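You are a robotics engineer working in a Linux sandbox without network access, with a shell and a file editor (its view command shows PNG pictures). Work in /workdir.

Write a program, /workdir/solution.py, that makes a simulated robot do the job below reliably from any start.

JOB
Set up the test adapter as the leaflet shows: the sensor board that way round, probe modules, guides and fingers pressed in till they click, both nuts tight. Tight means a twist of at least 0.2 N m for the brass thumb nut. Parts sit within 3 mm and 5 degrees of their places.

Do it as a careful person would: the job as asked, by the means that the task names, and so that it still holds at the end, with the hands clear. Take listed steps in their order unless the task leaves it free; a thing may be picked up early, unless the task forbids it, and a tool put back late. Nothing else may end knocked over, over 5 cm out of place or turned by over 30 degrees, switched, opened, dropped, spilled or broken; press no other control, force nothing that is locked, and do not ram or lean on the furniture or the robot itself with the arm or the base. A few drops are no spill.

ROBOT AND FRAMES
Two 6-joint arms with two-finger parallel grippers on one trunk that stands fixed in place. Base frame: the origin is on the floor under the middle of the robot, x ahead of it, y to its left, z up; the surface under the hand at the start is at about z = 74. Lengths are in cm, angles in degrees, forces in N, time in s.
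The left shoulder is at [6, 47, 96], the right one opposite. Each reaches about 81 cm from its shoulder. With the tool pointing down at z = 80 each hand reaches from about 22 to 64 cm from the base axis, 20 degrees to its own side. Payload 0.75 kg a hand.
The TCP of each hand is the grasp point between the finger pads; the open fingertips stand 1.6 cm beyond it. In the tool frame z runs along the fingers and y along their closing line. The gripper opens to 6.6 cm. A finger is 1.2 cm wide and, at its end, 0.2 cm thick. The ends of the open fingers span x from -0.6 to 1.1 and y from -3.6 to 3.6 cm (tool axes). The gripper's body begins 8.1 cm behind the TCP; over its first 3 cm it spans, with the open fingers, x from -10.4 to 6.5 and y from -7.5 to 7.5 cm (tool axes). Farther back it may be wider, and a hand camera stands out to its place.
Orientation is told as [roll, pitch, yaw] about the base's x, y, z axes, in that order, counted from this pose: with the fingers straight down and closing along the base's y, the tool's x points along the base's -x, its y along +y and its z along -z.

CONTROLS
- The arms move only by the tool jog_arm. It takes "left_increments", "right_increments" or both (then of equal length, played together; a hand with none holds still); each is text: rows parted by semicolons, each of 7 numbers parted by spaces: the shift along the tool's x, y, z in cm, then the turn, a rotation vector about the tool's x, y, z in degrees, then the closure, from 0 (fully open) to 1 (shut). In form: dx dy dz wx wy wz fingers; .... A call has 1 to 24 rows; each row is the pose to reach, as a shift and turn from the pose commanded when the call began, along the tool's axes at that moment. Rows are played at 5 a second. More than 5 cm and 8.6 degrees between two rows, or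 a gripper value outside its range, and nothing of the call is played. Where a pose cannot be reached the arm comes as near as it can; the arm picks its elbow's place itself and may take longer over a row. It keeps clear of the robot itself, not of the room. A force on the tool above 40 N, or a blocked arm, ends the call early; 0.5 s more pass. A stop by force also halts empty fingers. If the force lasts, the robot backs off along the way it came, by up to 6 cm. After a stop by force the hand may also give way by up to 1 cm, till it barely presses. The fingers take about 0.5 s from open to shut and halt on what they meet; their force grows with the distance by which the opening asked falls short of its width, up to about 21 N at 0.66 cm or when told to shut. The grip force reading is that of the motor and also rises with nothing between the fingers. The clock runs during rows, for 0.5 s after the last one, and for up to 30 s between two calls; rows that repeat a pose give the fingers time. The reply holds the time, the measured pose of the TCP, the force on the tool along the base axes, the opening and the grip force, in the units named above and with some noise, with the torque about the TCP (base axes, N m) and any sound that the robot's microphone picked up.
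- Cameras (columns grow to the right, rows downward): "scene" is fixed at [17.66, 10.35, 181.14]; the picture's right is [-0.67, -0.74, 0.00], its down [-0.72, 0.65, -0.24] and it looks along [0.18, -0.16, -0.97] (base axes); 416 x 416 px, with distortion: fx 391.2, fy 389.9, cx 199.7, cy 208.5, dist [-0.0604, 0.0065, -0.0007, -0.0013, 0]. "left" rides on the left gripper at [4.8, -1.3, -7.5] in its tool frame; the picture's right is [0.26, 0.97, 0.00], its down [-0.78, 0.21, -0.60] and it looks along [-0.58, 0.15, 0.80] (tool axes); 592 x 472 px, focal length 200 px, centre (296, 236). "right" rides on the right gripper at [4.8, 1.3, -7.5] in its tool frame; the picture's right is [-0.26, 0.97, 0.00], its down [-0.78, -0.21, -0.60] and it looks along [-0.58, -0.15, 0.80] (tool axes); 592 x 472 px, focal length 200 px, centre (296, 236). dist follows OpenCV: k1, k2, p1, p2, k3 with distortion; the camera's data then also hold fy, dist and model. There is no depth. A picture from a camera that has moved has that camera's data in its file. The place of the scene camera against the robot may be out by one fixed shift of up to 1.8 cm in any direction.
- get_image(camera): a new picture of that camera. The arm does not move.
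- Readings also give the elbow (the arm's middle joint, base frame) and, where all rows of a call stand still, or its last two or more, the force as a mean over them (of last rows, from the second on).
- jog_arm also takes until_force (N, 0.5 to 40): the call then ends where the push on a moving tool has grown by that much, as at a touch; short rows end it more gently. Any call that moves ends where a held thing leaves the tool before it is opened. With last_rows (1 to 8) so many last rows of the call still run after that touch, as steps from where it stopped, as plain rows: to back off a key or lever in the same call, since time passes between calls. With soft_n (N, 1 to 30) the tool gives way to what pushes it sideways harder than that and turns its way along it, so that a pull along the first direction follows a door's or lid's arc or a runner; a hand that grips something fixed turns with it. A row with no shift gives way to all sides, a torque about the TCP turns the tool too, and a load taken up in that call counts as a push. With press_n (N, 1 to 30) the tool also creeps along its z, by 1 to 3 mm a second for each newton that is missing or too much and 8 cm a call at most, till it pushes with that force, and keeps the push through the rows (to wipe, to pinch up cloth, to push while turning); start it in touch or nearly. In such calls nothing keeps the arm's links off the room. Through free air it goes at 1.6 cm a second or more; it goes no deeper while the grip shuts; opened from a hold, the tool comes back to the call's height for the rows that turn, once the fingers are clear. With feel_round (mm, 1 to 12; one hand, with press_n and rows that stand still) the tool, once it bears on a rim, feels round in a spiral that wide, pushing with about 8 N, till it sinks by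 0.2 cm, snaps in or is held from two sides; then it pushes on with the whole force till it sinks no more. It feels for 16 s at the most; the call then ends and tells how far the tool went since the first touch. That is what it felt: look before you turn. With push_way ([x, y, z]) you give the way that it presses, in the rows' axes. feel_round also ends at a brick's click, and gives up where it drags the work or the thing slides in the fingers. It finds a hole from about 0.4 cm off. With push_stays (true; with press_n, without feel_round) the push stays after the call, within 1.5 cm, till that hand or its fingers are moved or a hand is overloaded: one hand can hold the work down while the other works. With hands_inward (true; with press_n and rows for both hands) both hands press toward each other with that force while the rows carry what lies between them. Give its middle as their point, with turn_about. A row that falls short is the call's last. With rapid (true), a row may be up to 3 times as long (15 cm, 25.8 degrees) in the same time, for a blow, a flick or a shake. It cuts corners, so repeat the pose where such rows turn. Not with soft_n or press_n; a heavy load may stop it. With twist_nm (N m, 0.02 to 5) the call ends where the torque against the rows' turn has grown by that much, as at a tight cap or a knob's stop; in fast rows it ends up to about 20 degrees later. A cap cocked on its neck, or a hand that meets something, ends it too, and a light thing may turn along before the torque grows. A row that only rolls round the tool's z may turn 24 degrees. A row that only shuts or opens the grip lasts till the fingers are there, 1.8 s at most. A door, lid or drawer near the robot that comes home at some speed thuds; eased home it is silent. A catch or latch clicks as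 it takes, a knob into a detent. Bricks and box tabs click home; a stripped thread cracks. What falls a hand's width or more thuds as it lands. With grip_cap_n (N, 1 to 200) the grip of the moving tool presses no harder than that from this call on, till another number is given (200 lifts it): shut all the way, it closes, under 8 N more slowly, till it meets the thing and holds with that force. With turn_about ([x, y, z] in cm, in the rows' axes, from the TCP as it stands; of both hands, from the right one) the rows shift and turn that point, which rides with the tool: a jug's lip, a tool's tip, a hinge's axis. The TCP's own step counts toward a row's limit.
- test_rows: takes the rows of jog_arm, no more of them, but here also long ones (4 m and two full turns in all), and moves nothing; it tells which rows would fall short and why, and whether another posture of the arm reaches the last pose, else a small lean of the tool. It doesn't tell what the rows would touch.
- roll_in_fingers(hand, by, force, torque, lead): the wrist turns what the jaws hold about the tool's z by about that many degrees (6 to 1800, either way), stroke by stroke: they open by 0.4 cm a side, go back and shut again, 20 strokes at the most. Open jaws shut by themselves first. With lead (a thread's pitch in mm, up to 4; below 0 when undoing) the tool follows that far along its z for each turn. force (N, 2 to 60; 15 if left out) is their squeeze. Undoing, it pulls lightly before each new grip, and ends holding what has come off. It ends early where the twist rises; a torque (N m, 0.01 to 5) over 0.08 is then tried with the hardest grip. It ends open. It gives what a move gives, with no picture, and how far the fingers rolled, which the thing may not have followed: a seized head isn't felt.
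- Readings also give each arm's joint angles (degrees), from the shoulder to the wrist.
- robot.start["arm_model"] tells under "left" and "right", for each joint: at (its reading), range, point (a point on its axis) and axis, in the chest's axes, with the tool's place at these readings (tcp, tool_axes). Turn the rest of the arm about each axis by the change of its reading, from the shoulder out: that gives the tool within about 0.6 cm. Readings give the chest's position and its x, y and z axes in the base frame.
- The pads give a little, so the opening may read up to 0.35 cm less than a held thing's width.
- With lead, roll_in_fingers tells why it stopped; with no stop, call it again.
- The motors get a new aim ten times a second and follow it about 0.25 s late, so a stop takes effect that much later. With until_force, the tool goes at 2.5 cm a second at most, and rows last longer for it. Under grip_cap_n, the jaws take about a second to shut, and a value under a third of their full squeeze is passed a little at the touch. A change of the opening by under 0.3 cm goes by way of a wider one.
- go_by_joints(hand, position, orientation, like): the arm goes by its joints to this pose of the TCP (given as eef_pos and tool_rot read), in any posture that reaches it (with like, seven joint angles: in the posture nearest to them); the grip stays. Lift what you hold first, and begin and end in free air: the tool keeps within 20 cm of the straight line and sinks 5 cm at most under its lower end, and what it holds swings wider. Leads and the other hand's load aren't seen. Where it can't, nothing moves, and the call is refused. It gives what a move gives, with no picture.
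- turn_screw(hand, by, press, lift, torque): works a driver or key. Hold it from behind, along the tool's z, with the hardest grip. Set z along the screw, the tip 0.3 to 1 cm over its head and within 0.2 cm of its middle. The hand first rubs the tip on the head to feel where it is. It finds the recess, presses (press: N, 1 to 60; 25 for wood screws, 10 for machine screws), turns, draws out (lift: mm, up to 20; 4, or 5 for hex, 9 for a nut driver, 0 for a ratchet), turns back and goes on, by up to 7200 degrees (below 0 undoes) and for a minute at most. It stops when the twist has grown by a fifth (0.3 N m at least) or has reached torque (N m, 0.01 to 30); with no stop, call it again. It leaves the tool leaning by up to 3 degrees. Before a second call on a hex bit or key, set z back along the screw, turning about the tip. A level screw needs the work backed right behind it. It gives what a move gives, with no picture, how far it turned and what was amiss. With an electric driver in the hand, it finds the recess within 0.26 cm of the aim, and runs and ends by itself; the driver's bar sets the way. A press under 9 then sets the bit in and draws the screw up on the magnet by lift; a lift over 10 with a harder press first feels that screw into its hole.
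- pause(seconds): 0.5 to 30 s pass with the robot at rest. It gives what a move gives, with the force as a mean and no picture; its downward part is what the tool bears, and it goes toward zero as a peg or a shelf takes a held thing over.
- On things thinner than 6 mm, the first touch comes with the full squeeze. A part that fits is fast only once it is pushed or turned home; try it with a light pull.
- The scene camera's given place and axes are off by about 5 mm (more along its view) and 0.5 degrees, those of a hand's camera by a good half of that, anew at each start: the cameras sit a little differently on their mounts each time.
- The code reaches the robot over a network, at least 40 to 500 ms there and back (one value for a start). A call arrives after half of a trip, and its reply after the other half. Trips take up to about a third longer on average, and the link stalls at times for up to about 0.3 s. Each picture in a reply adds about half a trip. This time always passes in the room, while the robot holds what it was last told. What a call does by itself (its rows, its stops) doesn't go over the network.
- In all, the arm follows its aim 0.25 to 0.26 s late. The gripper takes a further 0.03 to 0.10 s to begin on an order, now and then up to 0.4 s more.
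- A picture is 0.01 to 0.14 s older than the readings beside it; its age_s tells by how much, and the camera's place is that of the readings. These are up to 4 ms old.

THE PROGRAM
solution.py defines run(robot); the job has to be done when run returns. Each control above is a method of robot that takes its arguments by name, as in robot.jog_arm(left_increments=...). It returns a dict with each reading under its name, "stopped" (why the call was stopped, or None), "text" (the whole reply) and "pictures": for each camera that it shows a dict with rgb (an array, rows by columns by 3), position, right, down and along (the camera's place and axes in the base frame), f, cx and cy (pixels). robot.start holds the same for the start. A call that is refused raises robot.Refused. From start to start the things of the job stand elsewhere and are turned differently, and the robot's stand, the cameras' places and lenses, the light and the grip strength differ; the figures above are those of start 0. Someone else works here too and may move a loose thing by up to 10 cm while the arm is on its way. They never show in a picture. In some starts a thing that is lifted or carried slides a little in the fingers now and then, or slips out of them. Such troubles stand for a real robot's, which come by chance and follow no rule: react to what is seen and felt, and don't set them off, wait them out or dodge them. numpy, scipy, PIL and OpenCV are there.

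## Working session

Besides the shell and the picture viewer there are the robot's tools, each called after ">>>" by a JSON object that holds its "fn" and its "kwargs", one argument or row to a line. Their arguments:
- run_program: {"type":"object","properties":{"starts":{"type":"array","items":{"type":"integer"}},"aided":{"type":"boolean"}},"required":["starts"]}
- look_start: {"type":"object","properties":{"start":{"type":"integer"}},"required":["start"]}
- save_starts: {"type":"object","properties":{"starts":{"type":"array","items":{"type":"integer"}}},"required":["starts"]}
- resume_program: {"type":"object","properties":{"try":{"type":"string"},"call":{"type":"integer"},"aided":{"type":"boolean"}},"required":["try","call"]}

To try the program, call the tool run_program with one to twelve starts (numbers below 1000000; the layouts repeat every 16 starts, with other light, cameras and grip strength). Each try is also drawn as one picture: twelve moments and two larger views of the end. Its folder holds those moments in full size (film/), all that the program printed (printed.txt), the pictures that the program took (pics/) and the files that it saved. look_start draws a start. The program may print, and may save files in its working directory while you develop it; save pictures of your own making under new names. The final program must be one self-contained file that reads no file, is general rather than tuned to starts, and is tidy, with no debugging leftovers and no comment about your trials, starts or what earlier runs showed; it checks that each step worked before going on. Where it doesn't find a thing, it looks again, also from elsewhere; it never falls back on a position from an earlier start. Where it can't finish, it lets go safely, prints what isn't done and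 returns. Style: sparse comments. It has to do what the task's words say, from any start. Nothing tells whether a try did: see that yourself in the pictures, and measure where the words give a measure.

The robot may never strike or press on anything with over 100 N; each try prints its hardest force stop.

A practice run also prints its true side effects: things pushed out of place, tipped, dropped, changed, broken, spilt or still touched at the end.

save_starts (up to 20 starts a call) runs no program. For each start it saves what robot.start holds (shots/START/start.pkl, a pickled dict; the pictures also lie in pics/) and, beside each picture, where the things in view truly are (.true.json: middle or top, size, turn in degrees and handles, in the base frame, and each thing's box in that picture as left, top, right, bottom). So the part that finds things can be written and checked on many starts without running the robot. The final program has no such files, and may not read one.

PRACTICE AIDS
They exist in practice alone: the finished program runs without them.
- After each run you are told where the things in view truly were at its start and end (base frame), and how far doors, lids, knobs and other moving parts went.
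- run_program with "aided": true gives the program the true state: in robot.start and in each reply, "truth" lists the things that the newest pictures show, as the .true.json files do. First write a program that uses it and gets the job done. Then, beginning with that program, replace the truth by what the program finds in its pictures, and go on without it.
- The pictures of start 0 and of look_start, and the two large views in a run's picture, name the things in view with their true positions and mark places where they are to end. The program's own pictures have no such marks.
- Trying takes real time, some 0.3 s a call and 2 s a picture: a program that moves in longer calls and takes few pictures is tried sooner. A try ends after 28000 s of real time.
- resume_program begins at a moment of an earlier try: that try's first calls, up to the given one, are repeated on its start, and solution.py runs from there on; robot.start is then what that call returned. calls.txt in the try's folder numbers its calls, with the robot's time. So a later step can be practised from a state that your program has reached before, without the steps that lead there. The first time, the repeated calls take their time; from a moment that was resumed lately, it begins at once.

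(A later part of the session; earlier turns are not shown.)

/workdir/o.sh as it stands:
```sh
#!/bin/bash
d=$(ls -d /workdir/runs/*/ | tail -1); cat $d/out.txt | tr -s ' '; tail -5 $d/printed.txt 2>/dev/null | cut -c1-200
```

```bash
            if attempt < 3:
                clicked = self.press(seat, high, 22 if seat.way == 'click' else 10)
        seat.filled = False
        raise Halt('the %s does not sit right' % kind.name)

    def tighten(self, seat):
        """Turns the nut down stroke by stroke, till the wrist feels it tight on the bar."""
        nut, room, options = seat.thing, Room(self.placed(seat.thing)), []
        low = self.rig.base() @ seat.pose
        for arm in self.arms:
            ahead = np.degrees(np.arctan2(*(low[:2, 3] - sided(arm.side, frame(SHOULDER))[:2, 3])[::-1]))
            for grip in NUT.rests[0].grips[:7]:
                good = [h for h in ahead + np.arange(-55, 56, 5) if all(
                    strain(arm, frame(low[:3, 3] + up * UP, rz(h)) @ grip.pose) < 3.5 for up in (-0.2, 1.5))
                    and min(room.clearance(arm.side, frame(low[:3, 3], rz(h)) @ grip.pose, 3.6)) > 0.2]
                if len(good) > 4 and np.ptp(good) < 5 * len(good):
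                    options.append((np.ptp(good) - 2.5 * grip.tilt, arm, grip, good[-1], good[0]))
        if not options:
            raise Halt('no hand can turn the nut')
        _, arm, grip, first, last = max(options, key=lambda option: option[0])
        place, heights = nut.pose[:3, 3].copy(), []
        dbg('tighten', arm.side, grip.tilt, first, last)

        def arc(start, end, sink):
            path = [arm.q]
            for h in np.linspace(start, end, int(abs(end - start) / 7.2) + 2)[1:]:
                path.append(arm.joints(frame(place - sink * UP, rz(h)) @ grip.pose, path[-1]))
            return path[1:]

        T = frame(place, rz(first)) @ grip.pose
        arm.fingers(3.7, 1)
        self.go(arm, shifted(T, 2.5 * UP))
        for stroke in range(int(4500 / (first - last))):
            near = place[2] - low[2, 3] < 0.27
            if stroke % 3 == 0 or near:
                view = arm.look()
                low = self.line_up(arm, view, seat) @ seat.pose
                fit = locate(view, NUT.shape, frame(np.r_[low[:2, 3], place[2]]), spread(0.06, 0.06, 0.15, 0.7, 0.7, 0.01))
                if fit.share > 0.4:
                    place, nut.pose = np.r_[(low[:2, 3] + fit.pose[:2, 3]) / 2, fit.pose[2, 3]], fit.pose
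                dbg('stroke', stroke, 'h %.2f share %.2f' % (place[2] - low[2, 3], fit.share), stroke % 9 or snap('nut', view, [(NUT.shape, fit.pose)]))
            if stroke == 0:
                arm.land(frame(place, rz(first)) @ grip.pose, 0.4)
            heights.append(place[2])
            if len(heights) > 12 and heights[-12] - place[2] < 0.05 and not near:
                raise Halt('the nut does not run down')
            steps, twists = np.linspace(first, last, int((first - last) / 7.2) + 2 if near else 2), []
            for start, end in zip(steps, steps[1:]):
                arm.follow(arc(start, end, 0.12), False, 0.0 if start == first else None)
                moment = np.array(arm.reply[arm.side + '_moment'])
                twists.append(moment @ arm.pose[:3, 2] / arm.pose[2, 2])
                dbg(near and say('    tw %.0f %.2f mz %.2f w %.2f d6 %.2f' % (end, twists[-1], moment[2], arm.width, (arm.aim - arm.q)[5])))
                if near and twists[-1] > TIGHT + 0.5:
                    break
            seated = near and len(heights) > 3 and heights[-3] - place[2] < 0.04
            if near and max(twists) > (0.23 if seated else TIGHT + 0.5):
                arm.follow([arm.q], False, 3.7)
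                arm.move(shifted(arm.pose, 2 * UP - 2 * arm.pose[:3, 2]), 1.5)
                return
            place[2] -= 0.125 * (first - last) / 360 * (not near)
            arm.follow(arc(end, first, 0.0), True, 3.7)
        raise Halt('the nut does not get tight')

    def fetch(self, seat):
        """Picks the seat's part up, by way of the table where it needs another hand or grip."""
        if seat.thing is None:
            spare = [thing for thing in self.every(seat.kind) if not thing.done]
            seat.thing = max(spare, key=lambda thing: thing.pose[1, 3] * np.sign(seat.pose[1, 3] + 0.1))
        thing = seat.thing
        for _ in range(4):
            if self.hold is None:
                for lost in (thing.holder, thing):
                    if lost and lost.astray:
                        self.find(lost)
                home = self.rig.base() @ seat.pose
                fitted = norm(gap(home, thing.pose)[:2]) < 1
                self.pick(self.plan(thing, seat), max(3.5, thing.kind.foot * bool(thing.holder) + 1.6,
                                                      fitted * (seat.entry + 1.5 + gap(thing.pose, home)[2])))
            if self.hold.rest is None:
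                return
            self.put_down()
        raise Halt('the %s cannot be brought to its seat' % thing.kind.name)

    def install(self, seat):
        for attempt in range(9):
            dbg('=====', seat.kind.name, seat.pose[:3, 3], 'attempt', attempt, 'call', self.robot.n)
            try:
                if attempt:
                    self.recover()
                    if self.hold and self.hold.rest is None and self.hold.failed and seat.kind.rests[0].steady:
                        self.set_aside()
                if not seat.filled:
                    self.fetch(seat)
                    self.hold.arm.sounds, self.hold.failed = '', True
                    getattr(self, seat.way)(seat)
                    seat.filled = True
                self.finish(seat)
                seat.thing.done = True
                if seat.kind not in (NUT,):
                    seat.thing.pose = min((self.rig.base() @ seat.pose @ turn for turn in seat.kind.turns),
                                          key=lambda T: norm(between(T, seat.thing.pose)[3:]))
                return
            except (Halt, self.robot.Refused) as why:
                print('%s: %s' % (seat.kind.name, why))
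                dbg('HALT', why)
        raise Halt('the %s could not be fitted' % seat.kind.name)

    def withdraw(self):
        """Puts down what is held and takes the hands away."""
        for action in (self.recover, lambda: self.hold and self.set_aside(),
                       lambda: self.active and self.go(self.active, sided(self.active.side, ASIDE))):
            try:
                action()
            except (Halt, self.robot.Refused) as why:
                print(why)


def run(robot):
    job, seats = Job(robot), sum(leaflet_steps(), [])
    try:
        job.survey()
        for seat in seats:
            job.install(seat)
    except (Halt, robot.Refused) as why:
        print('Stopped: %s. Not done: %s.' % (why, ', '.join(
            seat.kind.name for seat in seats if not (seat.thing and seat.thing.done))))
    job.withdraw()
EOF
sed -i 's/^from scipy.spatial import ConvexHull/from scipy.optimize import linear_sum_assignment\nfrom scipy.spatial import ConvexHull/' src/a_geom.py
sed -i "s/        self.thing = None$/        self.thing, self.filled = None, False/; s/Seat(NUT, y, top, 'screw'/Seat(NUT, y, top, 'thread_on'/" src/e_plan.py
sed -i "s/        self.pose = inv(grip.pose)$/        self.pose, self.failed = inv(grip.pose), False/" src/g_hands.py
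cat >> harness.py <<'EOF'
def dbg(*a):
    a=[x for x in a if x is not None and x is not False]
    if a: say(*a)
def drive(robot,upto=99,resume=None,skip=()):
    """dev run: survey + seats, with a checkpoint after each"""
    robot=Spy(robot); t0=time.time()
    try:
        if resume:
            job,seats=load(robot,*resume); fresh=sum(leaflet_steps(),[])
            for s,f in zip(seats,fresh): s.__dict__.update({k:v for k,v in f.__dict__.items() if k not in('thing','filled')})
            for a in job.arms: a.take(robot.start if 'left_width' in robot.start else robot.pause(seconds=.5))
        else:
            job,seats=Job(robot),sum(leaflet_steps(),[]); job.survey(); save(robot,'survey',(job,seats))
        for k,seat in enumerate(seats[:upto]):
            if k in skip or seat.thing and seat.thing.done: continue
            job.install(seat); save(robot,'s%d'%k,(job,seats)); say('cpu %.0f wall %.0f'%(time.process_time(),time.time()-t0))
    except Halt as e: say('STOPPED',e); print('STOPPED',e)
    job.withdraw(); say('END calls',robot.n)
def _pid(s,o):
    if isinstance(o,Spy): return 'robot'
    if isinstance(o,Kind): return 'K'+o.name
    if isinstance(o,Rest):
        for k in _kinds().values():
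            if o in k.rests: return 'R%d%s'%(k.rests.index(o),k.name)
def _kinds(): return {k.name:k for k in globals().values() if isinstance(k,Kind)}
_P.persistent_id=_pid
_U.persistent_load=lambda s,p: s.robot if p=='robot' else _kinds()[p[1:]] if p[0]=='K' else _kinds()[p[2:]].rests[int(p[1])]
View.__getstate__=lambda s:{k:v for k,v in s.__dict__.items() if k not in('field','tones','shades')}
EOF
echo "for _n in ('harness','exp'): exec(compile(open('/workdir/%s.py'%_n).read(),'/workdir/%s.py'%_n,'exec'))" > solution.py
echo "def run(robot): drive(robot,2)" > exp.py
cat > dev.py <<'EOF'
exec(open('/workdir/harness.py').read())
import replay
say=print
def snap(*a,**k): pass
def draw(view,items,s=2,box=None,gam=1,others=()):
    im=view.rgb[:,:,::-1]
    if gam!=1: im=(255*(im/255.)**gam).astype(np.uint8)
    x0,y0,w,h=box or (0,0,im.shape[1],im.shape[0])
    im=cv2.resize(im[y0:y0+h,x0:x0+w],None,fx=s,fy=s,interpolation=cv2.INTER_CUBIC)
    for k,(shape,T) in enumerate(items):
        p,t,w=visible_edges(view,shape,T,others,pitch=3)
        for u in (view.project(apply(T,p))+0.5-[x0,y0])*s-0.5:
            cv2.circle(im,(int(round(u[0]*16)),int(round(u[1]*16))),10,[(0,0,255),(255,0,255),(0,255,255),(255,255,0)][k%4],-1,cv2.LINE_AA,4)
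    return im
EOF
sed -i "s/        p,t,w=visible_edges(view,shape,T,others,pitch=4)/        if not (shape.lines or shape.rings): continue\n        p,t,w=visible_edges(view,shape,T,others,pitch=4)/" harness.py
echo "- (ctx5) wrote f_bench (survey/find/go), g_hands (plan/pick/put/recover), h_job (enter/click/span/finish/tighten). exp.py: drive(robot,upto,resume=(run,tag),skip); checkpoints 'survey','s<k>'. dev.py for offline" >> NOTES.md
time python3 -c "
exec(open('dev.py').read())
for k in _kinds().values(): print(k.name,[(len(r.grips),r.span,r.steady,round(r.pose[2,3],2)) for r in k.rests],len(skin(k.shape)))"
```

```text
leaflet [(0, 360, True, np.float64(-0.0))] 8392
base [(0, 180, True, np.float64(2.22))] 3146
tray [(0, 180, True, np.float64(-0.0))] 1718
finger stand [(0, 180, True, np.float64(-0.0))] 1238
carrier [(22, 180, True, np.float64(-0.0))] 3064
sensor board [(88, 360, True, np.float64(-0.0))] 1278
bar [(55, 180, True, np.float64(-0.0))] 1230
red probe module [(44, 180, True, np.float64(0.7)), (30, 360, True, np.float64(0.74)), (30, 360, True, np.float64(1.29)), (60, 180, False, np.float64(2.5))] 518
blue probe module [(44, 180, True, np.float64(0.7)), (30, 360, True, np.float64(0.74)), (30, 360, True, np.float64(1.29)), (60, 180, False, np.float64(2.5))] 518
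yellow probe module [(44, 180, True, np.float64(0.7)), (30, 360, True, np.float64(0.74)), (30, 360, True, np.float64(1.29)), (60, 180, False, np.float64(2.5))] 518
guide [(44, 180, True, np.float64(0.6)), (30, 360, True, np.float64(0.59)), (30, 360, True, np.float64(1.59))] 538
short sleeve [(11, 0, True, np.float64(-0.0)), (60, 360, True, np.float64(0.82))] 140
tall sleeve [(11, 0, True, np.float64(-0.0)), (60, 360, True, np.float64(0.82))] 200
nut [(11, 0, True, np.float64(-0.0)), (60, 360, True, np.float64(1.25)), (60, 0, False, np.float64(1.4))] 173
white finger [(11, 0, False, np.float64(3.8)), (30, 360, True, np.float64(0.77)), (60, 0, False, np.float64(1.4))] 231
orange finger [(11, 0, False, np.float64(2.4)), (30, 360, True, np.float64(0.77)), (60, 0, False, np.float64(1.4))] 195
real	0m0.589s
user	0m0.610s
sys	0m0.072s
```

>>> {"fn": "run_program", "kwargs": {
  "starts": [0]
}}

```text
start 0: the program ran to its end; ended at 229 s after 138 calls; force stops 0; side effects: none; picture: runs/031_start0/film.png
truly, at the start (base frame, cm): white board carrier middle [38.7, 26.1, 75.8], turned -106.0 degrees; green sensor board middle [47.1, 23.7, 76.0], turned -106.0 degrees; brown bridge bar middle [54.7, 21.5, 75.7], turned -106.0 degrees; short black sleeve middle [43.7, -11.7, 74.9], turned -129.0 degrees; tall silver sleeve middle [43.5, -0.1, 75.5], turned -101.0 degrees; short black sleeve middle [50.0, 2.5, 74.9], turned -61.0 degrees; tall silver sleeve middle [39.8, -7.6, 75.5], turned -73.0 degrees; red probe module middle [46.1, -18.8, 76.1], turned -107.0 degrees; blue probe module middle [43.3, -28.0, 76.1], turned -107.0 degrees; yellow probe module middle [51.6, -20.5, 76.1], turned -107.0 degrees; yellow probe module middle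 [50.2, -25.1, 76.1], turned -107.0 degrees; red probe module middle [44.7, -23.4, 76.1], turned -107.0 degrees; blue probe module middle [41.9, -32.6, 76.1], turned -107.0 degrees; black board guide middle [48.9, -29.7, 75.7], turned -107.0 degrees; brass thumb nut middle [62.6, -40.3, 74.7], turned -94.0 degrees; black board guide middle [47.5, -34.3, 75.7], turned -107.0 degrees
truly, at the end (base frame, cm): white board carrier middle [38.7, 26.1, 75.8], turned -106.0 degrees; green sensor board middle [47.1, 23.7, 76.0], turned -106.0 degrees; brown bridge bar middle [54.7, 21.5, 75.7], turned -106.0 degrees; short black sleeve middle [43.7, -11.7, 74.9], turned -129.0 degrees; tall silver sleeve middle [43.5, -0.1, 75.5], turned -101.0 degrees; short black sleeve middle [50.0, 2.5, 74.9], turned -61.0 degrees; tall silver sleeve middle [39.8, -7.6, 75.5], turned -73.0 degrees; red probe module middle [58.5, 0.4, 77.2], turned -90.0 degrees; blue probe module middle [58.5, -1.8, 77.4], turned -90.0 degrees; yellow probe module middle [51.7, -20.5, 76.1], turned -107.0 degrees; yellow probe module middle [50.3, -25.1, 76.1], turned -107.0 degrees; red probe module middle [44.7, -23.4, 76.1], turned -107.0 degrees; blue probe module middle [41.9, -32.6, 76.1], turned -107.0 degrees; black board guide middle [48.9, -29.7, 75.7], turned -107.0 degrees; brass thumb nut middle [62.6, -40.3, 74.7], turned -94.0 degrees; black board guide middle [47.5, -34.3, 75.7], turned -107.0 degrees
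```

```bash
cd /workdir && ./o.sh | cut -c1-170 | head -150
```

```text
go left [ 24. 56. 100.] floor 81.0 least 1.00 wanted 0.90 20
go left [ 24. 56. 100.] floor 0.0 least 1.00 wanted 0.90 3
go right [ 24. -56. 100.] floor 81.0 least 1.00 wanted 0.90 15
go right [ 24. -56. 100.] floor 0.0 least 1.00 wanted 0.90 3
found base [58.3 -6.3 76.22] 0.0
go left [51.8 3.7 92.22] floor 81.0 least 1.00 wanted 0.90 24
calib left True 1 [ 0.21 -0.13 -0.08 1.48 -0.03 -1.84 0.01 -0.09 -0.06 0.01 0. 0.17] [58.18 -4.9 76.22 0.07]
go left [53.68 -0.9 90.22] floor 81.0 least 1.00 wanted 0.90 11
calib left True 2 [ 0.17 -0.14 -0.04 1.49 -0.08 -2.64 0.01 -0.09 -0.06 0.01 0.01 0.18] [58.16 -4.91 76.22 -0.71]
go left [56.66 7.09 88.22] floor 81.0 least 1.00 wanted 0.90 24
calib left True 3 [ 0.17 -0.09 -0.21 1.56 0.05 -2.66 0.01 -0.09 -0.06 0.01 0.03 0.19] [58.13 -4.91 76.22 -0.62]
go left [ 24. 56. 100.] floor 81.0 least 1.00 wanted 0.90 24
go right [ 51.63 -14.91 92.22] floor 81.0 least 1.00 wanted 0.90 20
calib right True 1 [-0.34 -0.48 -0.12 1.84 -1.34 4.59 -0.19 0. 0.42 -0.01 -0.02 0.09] [58.76 -4.27 76.22 0.13]
go right [54.26 -8.27 90.22] floor 81.0 least 1.00 wanted 0.90 12
calib right True 2 [-0.27 -0.41 0.14 1.86 -2.4 4.28 -0.18 0.01 0.42 0.06 -0.05 0.07] [59.05 -3.97 76.22 0.34]
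go right [ 57.55 -15.97 88.22] floor 81.0 least 1.00 wanted 0.90 27
calib right True 3 [-0.29 -0.41 0.19 1.82 -2.5 4.28 -0.19 0.02 0.41 0.08 -0.02 0.09] [59.08 -3.94 76.22 0.41]
scene leaflet ['0.92', '0.82', '0.81', '0.75', '0.73']
found leaflet [72.7 -4.56 74. ] 5.1
scene tray ['1.00', '0.79', '0.63', '0.56']
found tray [ 47.26 -26.46 74. ] -18.3
fill [('red', np.int64(1), '0.92'), ('blu', np.int64(3), '0.87'), ('yel', np.int64(5), '0.86'), ('gui', np.int64(6), '1.00'), ('red', np.int64(0), '0.78'), ('blu', np.int
scene finger stand ['0.99']
found finger stand [ 63.4 -25.5 74. ] -12.9
fill [('whi', np.int64(0), '1.00'), ('whi', np.int64(1), '0.99'), ('ora', np.int64(2), '0.59')]
scene carrier ['0.99', '0.71']
found carrier [38.68 27.9 75.2 ] -17.1
scene sensor board ['0.94']
found sensor board [47.08 24.96 75.2 ] -15.3
scene bar ['0.98', '0.66']
found bar [55. 23.22 75.2 ] -15.6
scene nut ['1.00', '1.00']
found nut [ 62.8 -39.55 74. ] 0.0
scene nut ['1.00']
found nut [ 70.24 -34.51 74. ] 0.0
go right [ 46.54 -13.96 88.01] floor 81.0 least 1.00 wanted 0.90 15
 cand short sleeve 0 [ 44.15 -11.4 74. ] score 0.99 share 0.73 n 19
found short sleeve [ 44.27 -11.49 74. ] -0.0
 cand tall sleeve 0 [40.35 -7.5 74. ] score 1.00 share 0.61 n 18
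found tall sleeve [40.36 -7.56 74. ] 0.0
go right [ 24. -56. 100.] floor 81.0 least 1.00 wanted 0.90 20
go left [46.76 9. 88.01] floor 81.0 least 1.00 wanted 0.90 22
 cand short sleeve 0 [50.57 2.69 74. ] score 1.00 share 0.80 n 20
 cand short sleeve 0 [50.1 18.69 74. ] score 0.89 share 0.31 n 7
 cand short sleeve 0 [57.15 16.76 74. ] score 0.69 share 0.21 n 4
found short sleeve [50.53 2.69 74. ] -0.0
 cand tall sleeve 0 [43.98 -0. 74. ] score 0.91 share 0.65 n 18
found tall sleeve [43.96 0.08 74. ] 0.0
CHECKPOINT survey call 29 t 66.7
===== red probe module [0. 4.75 0. ] attempt 0 call 29
plan red probe module direct 5.89 ('right', 60, 39)
 staged 2.80 right 60 15 [ 37.8 -20. 74.7] -30
go left [ 24. 56. 100.] floor 81.0 least 1.00 wanted 0.90 22
go right [ 46.62 -18.85 81.39] floor 81.0 least 1.00 wanted 0.90 20
sight red probe module share 0.79 n 212 tint 0.96 [ 0.23 0.13 0.05 -0.03 -0. 2.01]
grip 2.90 of 2.98 [-0.01 0.04 -0.05 -0.18 0.09 0.08]
 held 0.84 0.86 n 32 [-0.07 -0.01 0.05 -0.01 -2.65 -0.01] 2.9
go right [ 37.61 -20.1 79.41] floor 81.0 least 2.70 wanted 1.00 10
 held 0.70 0.74 n 28 [-0.08 -0.01 0.05 -0.03 -3.49 -0.12] 2.9
put [-0.02 -0.16 -0.07 -0.28 0.15 -0.25] [-5.8, -5.7, 8.0]
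plan red probe module direct 1.91 ('right', 60, 43)
go right [ 37.07 -20.26 80.96] floor 81.0 least 1.00 wanted 0.90 26
sight red probe module share 0.70 n 32 tint 1.00 [-0.09 -0.08 -0.02 0.01 0.01 1.48]
 reland [-0.15 0.01 -0.03 0.04 -0.08 0.09]
grip 2.90 of 2.98 [ 0.1 -0.1 -0.04 -0.36 0.16 -0.29]
 held 0.80 0.84 n 30 [-0.01 0.02 0.09 0.87 0.11 0.96] 2.9
go right [58.61 -0.02 80.73] floor 81.0 least 1.50 wanted 1.00 22
 base [-0. -0. 0.07 -0.06 0.06 0.07]
 held 0.73 0.76 n 27 [-0.03 -0. 0.1 0.05 1.08 0.06] 2.9
land 0 (0, 0) miss [-0.09 0.15] z 0.29 3.2 [-0.03 0.27 0.08]
 base [-0.03 -0.01 0.09 -0.05 0.24 0.03]
 held 0.74 0.79 n 28 [-0.04 0. 0.12 0.28 1.07 0.32] 2.9
 seen [-0.14 0.06 0.22]
land 1 (0, 0) miss [ 0.09 -0.09] z -0.01 3.4 [-0.12 -0.37 0.19]
 push 4 0 [ 0.15 -0.01 -0.27] 8.6
 base [-0.02 -0.02 0.09 -0.05 0.15 0.04]
 held 0.70 0.81 n 31 [-0.09 -0. 0.27 -0.03 -2.96 -0.01] 2.9
 seen [ 0.24 0.22 -0.36]
 bear 4 0.00 [-10.0, -7.3, 9.4]
 bear 6 -0.06 [-6.8, -4.4, 10.0]
 bear 8 -0.17 [-1.1, -0.8, 10.8]
 << 65 jog_arm None heard: snap
 bear 10 -0.40 [-4.0, -1.9, 13.1]
 base [ 0.09 0.09 -0.06 -0.03 0.01 0. ]
examine ['0.80', '0.83'] 24 [ 0.02 -0.01 -0.01 1.71 -1.56 -0.61] snap
CHECKPOINT s0 call 69 t 134.3
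cpu 9 wall 98
===== blue probe module [0. 2.85 0. ] attempt 0 call 69
plan blue probe module direct 3.57 ('right', 60, 35)
go right [ 43.57 -28.37 81.54] floor 81.0 least 1.00 wanted 0.90 17
sight blue probe module share 0.74 n 284 tint 0.98 [ 0.08 0.11 -0.06 -0.13 -0.01 -0.19]
 reland [-0.12 -0.01 -0.16 0.13 0.33 0.15]
grip 2.88 of 2.98 [-0.11 0. 0. -0.22 -0. -0.12]
 held 0.86 0.87 n 33 [ 0.01 0.01 -0.03 0.09 -0.92 0.15] 2.88
go right [58.81 -1.6 80.69] floor 81.0 least 0.75 wanted 0.66 22
 base [ 0.03 0.06 0.02 -0.02 0.09 0. ]
 held 0.81 0.83 n 31 [ 0.01 0.01 -0.01 -0.05 -0.38 -0.09] 2.88
land 0 (0, 0) miss [-0.19 -0.19] z 0.24 3.4 [-0.54 0.39 -0.11]
 base [ 0.05 0.04 0.02 -0.02 0.12 0.06]
 held 0.81 0.82 n 31 [-0.01 0. 0.01 -0.11 -0.41 -0.17] 2.88
 seen [-0.03 -0.25 0.24]
land 1 (0, 0) miss [-0.09 0. ] z -0.16 5.2 [-0.58 0.68 -0.29]
 push 4 0 [ 0.03 -0.05 -0.29] 8.9
 base [0.02 0.04 0.03 0. 0.13 0.09]
 held 0.77 0.83 n 30 [-0.01 0. 0.05 -0. -2.69 -0.02] 2.88
 seen [ 0.08 0.04 -0.3 ]
 bear 4 -0.07 [-2.3, -2.1, 8.9]
 base [ 0.07 0.03 -0.09 -0.01 0.03 0.03]
examine ['0.71', '0.71'] 29 [-0.01 0.05 0.21 -0.81 0.69 0.37] 
press right 1.15 45 35
go right [59.16 -0.96 82.98] floor 0.0 least 1.00 wanted 0.90 8
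 base [ 0.09 0.02 -0.07 -0.01 -0. -0. ]
examine ['0.70', '0.77'] 29 [ 0.05 0.04 0.29 2.6 -1.09 -0.37] 
 touch [ 0.17 -0.01 0.14 0.39 -0.26 -0.18] [-11.4, -9.3, 4.4]
 bear 4 0.00 [-0.1, 1.4, 5.0]
 bear 6 -0.01 [1.0, -0.3, 6.5]
 bear 8 -0.06 [4.0, 3.1, 9.7]
 bear 10 -0.52 [-6.4, -5.6, 10.8]
 bear 12 -0.54 [-7.3, -6.6, 13.1]
 bear 14 -0.55 [-7.3, -7.1, 16.1]
 bear 16 -0.56 [3.7, 2.6, 17.6]
 bear 18 -0.57 [2.9, 1.6, 19.5]
 bear 20 -0.57 [-5.5, -5.2, 21.4]
 bear 22 -0.60 [-4.0, -5.4, 23.6]
 base [ 0.06 0.01 -0.07 0.01 0.02 0. ]
examine ['0.39', '0.48'] 18 [ 0.03 0. 0.52 0.85 -0.47 -0.08] 
press right 1.03 45 35
go right [59.15 -1.09 83.32] floor 0.0 least 1.00 wanted 0.90 4
 base [ 0.09 0.02 -0.06 0.01 -0.02 -0.02]
examine ['0.50', '0.49'] 20 [0.09 0.02 0.19 1.65 1.47 1. ] 
 touch [-0.1 -0.23 -0.29 -0.32 0.21 -0.11] [-1.8, -0.9, 3.6]
 bear 4 -0.07 [1.0, 1.4, 7.3]
 bear 6 -0.13 [4.5, 3.3, 11.3]
 bear 8 -0.17 [8.4, 8.5, 12.9]
 bear 10 -0.19 [-1.8, -1.7, 15.9]
 bear 12 -0.23 [-7.4, -6.6, 17.5]
 bear 14 -0.25 [8.4, 7.2, 20.6]
 bear 16 -0.26 [-11.0, -8.3, 21.5]
 bear 18 -0.28 [-2.8, -2.6, 23.7]
 bear 20 -0.29 [8.5, 7.5, 28.2]
 bear 22 -0.32 [12.0, 10.7, 30.0]
 base [ 0.05 0.01 -0.05 0.01 0.01 -0. ]
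examine ['0.49', '0.51'] 13 [ 0.11 -0.13 -0.02 1.41 0.59 1.31] 
CHECKPOINT s1 call 134 t 218.7
cpu 13 wall 168
go right [ 24. -56. 100.] floor 81.0 least 1.00 wanted 0.90 26
END calls 138
```

```bash
cd /workdir; ls; wc -l src/*.py; cat harness.py; cat exp.py; cat solution.py
```

```text
calib.py
crops.py
dev.py
exp.py
exp_mod1.py
expbase.py
fric.pkl
harness.py
kdata.pkl
kin.py
ld.py
mont.py
o.sh
ortho.py
pics
probe_lib.py
replay.py
rig0.pkl
runs
shots
solution.py
src
src_old
start0
t1.py
t10.py
t11.py
t12.py
t13.py
t14.py
t15.py
t16.py
t17.py
t18.py
t19.py
t2.py
t20.py
t21.py
t3.py
t4.py
t5.py
t6.py
t7.py
t8.py
t9.py
v
  143 src/a_geom.py
  292 src/b_vision.py
   88 src/b_wcolour.py
  317 src/c_arm.py
   82 src/d_parts.py
  251 src/e_plan.py
  254 src/f_bench.py
  176 src/g_hands.py
  330 src/h_job.py
 1933 total
import glob,pickle,time,builtins,sys,traceback,os
for _f in sorted(glob.glob('/workdir/src/*.py')): exec(compile(open(_f).read(),_f,'exec'))
np.set_printoptions(precision=2,suppress=True,linewidth=190)
class Spy:
    def __init__(s,robot):
        s.robot=robot; s.start=robot.start; s.Refused=robot.Refused; s.n=0; s.f=open('log.pkl','wb'); s.t=robot.start.get('t',0)
        pickle.dump(('start',{},dict(robot.start)),s.f)
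    def __getattr__(s,name):
        fn=getattr(s.robot,name)
        def call(**kw):
            try: r=fn(**kw)
            except s.Refused as e:
                pickle.dump((name,kw,{'refused':str(e)}),s.f); say('REFUSED',name,str(e)[:200]); raise
            s.n+=1; s.t=r.get('t',s.t); pickle.dump((name,kw,dict(r)),s.f); s.f.flush()
            extra=[l for l in r['text'].split('\n') if l and 'joints allow' not in l and 'stops so far' not in l and not l.startswith(('t:','left_','right_','chest','truth','{')) and name!='get_image']
            if extra or r['stopped']: say('   <<',s.n,name,r['stopped'],' | '.join(extra)[:260])
            return r
        return call
_out=None
def say(*a):
    global _out
    if _out is None: _out=open('out.txt','w')
    print(*a,file=_out); _out.flush()
_k=[0]
def snap(tag,view,items=(),others=()):
    im=cv2.resize(view.rgb[:,:,::-1],None,fx=2,fy=2,interpolation=cv2.INTER_CUBIC)
    for k,(shape,T) in enumerate(items):
        if not (shape.lines or shape.rings): continue
        p,t,w=visible_edges(view,shape,T,others,pitch=4)
        for u in (view.project(apply(T,p))+0.5)*2-0.5:
            cv2.circle(im,(int(round(u[0]*16)),int(round(u[1]*16))),12,[(255,0,255),(0,255,255),(0,0,255),(255,255,0)][k%4],-1,cv2.LINE_AA,4)
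    os.makedirs('s',exist_ok=True); cv2.imwrite('s/%03d_%s.jpg'%(_k[0],tag),im); _k[0]+=1
def grasp(tip,heading,tilt,spin=0):
    R=leaning(heading,tilt,spin); return frame(np.array(tip,float)-R@TIP,R)
class _P(pickle.Pickler):
    def persistent_id(s,o): return 'robot' if isinstance(o,Spy) else None
class _U(pickle.Unpickler):
    def persistent_load(s,p): return s.robot
    def find_class(s,m,n): return globals()[n] if n in globals() and isinstance(globals()[n],type) and not m.startswith('numpy') else super().find_class(m,n)
import types
_mod=types.ModuleType('devsol'); sys.modules['devsol']=_mod
def save(robot,tag,state):
    for k,v in list(globals().items()):
        if isinstance(v,type) and v.__module__ in ('builtins',globals().get('__name__'),'devsol') and k==v.__name__ and k not in dir(builtins): v.__module__='devsol'; setattr(_mod,k,v)
    with open('ck_%s.pkl'%tag,'wb') as f: _P(f).dump(state)
    say('CHECKPOINT',tag,'call',robot.n,'t',robot.t)
def load(robot,run,tag):
    u=_U(open('/workdir/runs/%s/ck_%s.pkl'%(run,tag),'rb')); u.robot=robot; return u.load()
def dbg(*a):
    a=[x for x in a if x is not None and x is not False]
    if a: say(*a)
def drive(robot,upto=99,resume=None,skip=()):
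    """dev run: survey + seats, with a checkpoint after each"""
    robot=Spy(robot); t0=time.time()
    try:
        if resume:
            job,seats=load(robot,*resume); fresh=sum(leaflet_steps(),[])
            for s,f in zip(seats,fresh): s.__dict__.update({k:v for k,v in f.__dict__.items() if k not in('thing','filled')})
            for a in job.arms: a.take(robot.start if 'left_width' in robot.start else robot.pause(seconds=.5))
        else:
            job,seats=Job(robot),sum(leaflet_steps(),[]); job.survey(); save(robot,'survey',(job,seats))
        for k,seat in enumerate(seats[:upto]):
            if k in skip or seat.thing and seat.thing.done: continue
            job.install(seat); save(robot,'s%d'%k,(job,seats)); say('cpu %.0f wall %.0f'%(time.process_time(),time.time()-t0))
    except Halt as e: say('STOPPED',e); print('STOPPED',e)
    job.withdraw(); say('END calls',robot.n)
def _pid(s,o):
    if isinstance(o,Spy): return 'robot'
    if isinstance(o,Kind): return 'K'+o.name
    if isinstance(o,Rest):
        for k in _kinds().values():
            if o in k.rests: return 'R%d%s'%(k.rests.index(o),k.name)
def _kinds(): return {k.name:k for k in globals().values() if isinstance(k,Kind)}
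_P.persistent_id=_pid
_U.persistent_load=lambda s,p: s.robot if p=='robot' else _kinds()[p[1:]] if p[0]=='K' else _kinds()[p[2:]].rests[int(p[1])]
View.__getstate__=lambda s:{k:v for k,v in s.__dict__.items() if k not in('field','tones','shades')}
def run(robot): drive(robot,2)
for _n in ('harness','exp'): exec(compile(open('/workdir/%s.py'%_n).read(),'/workdir/%s.py'%_n,'exec'))
```

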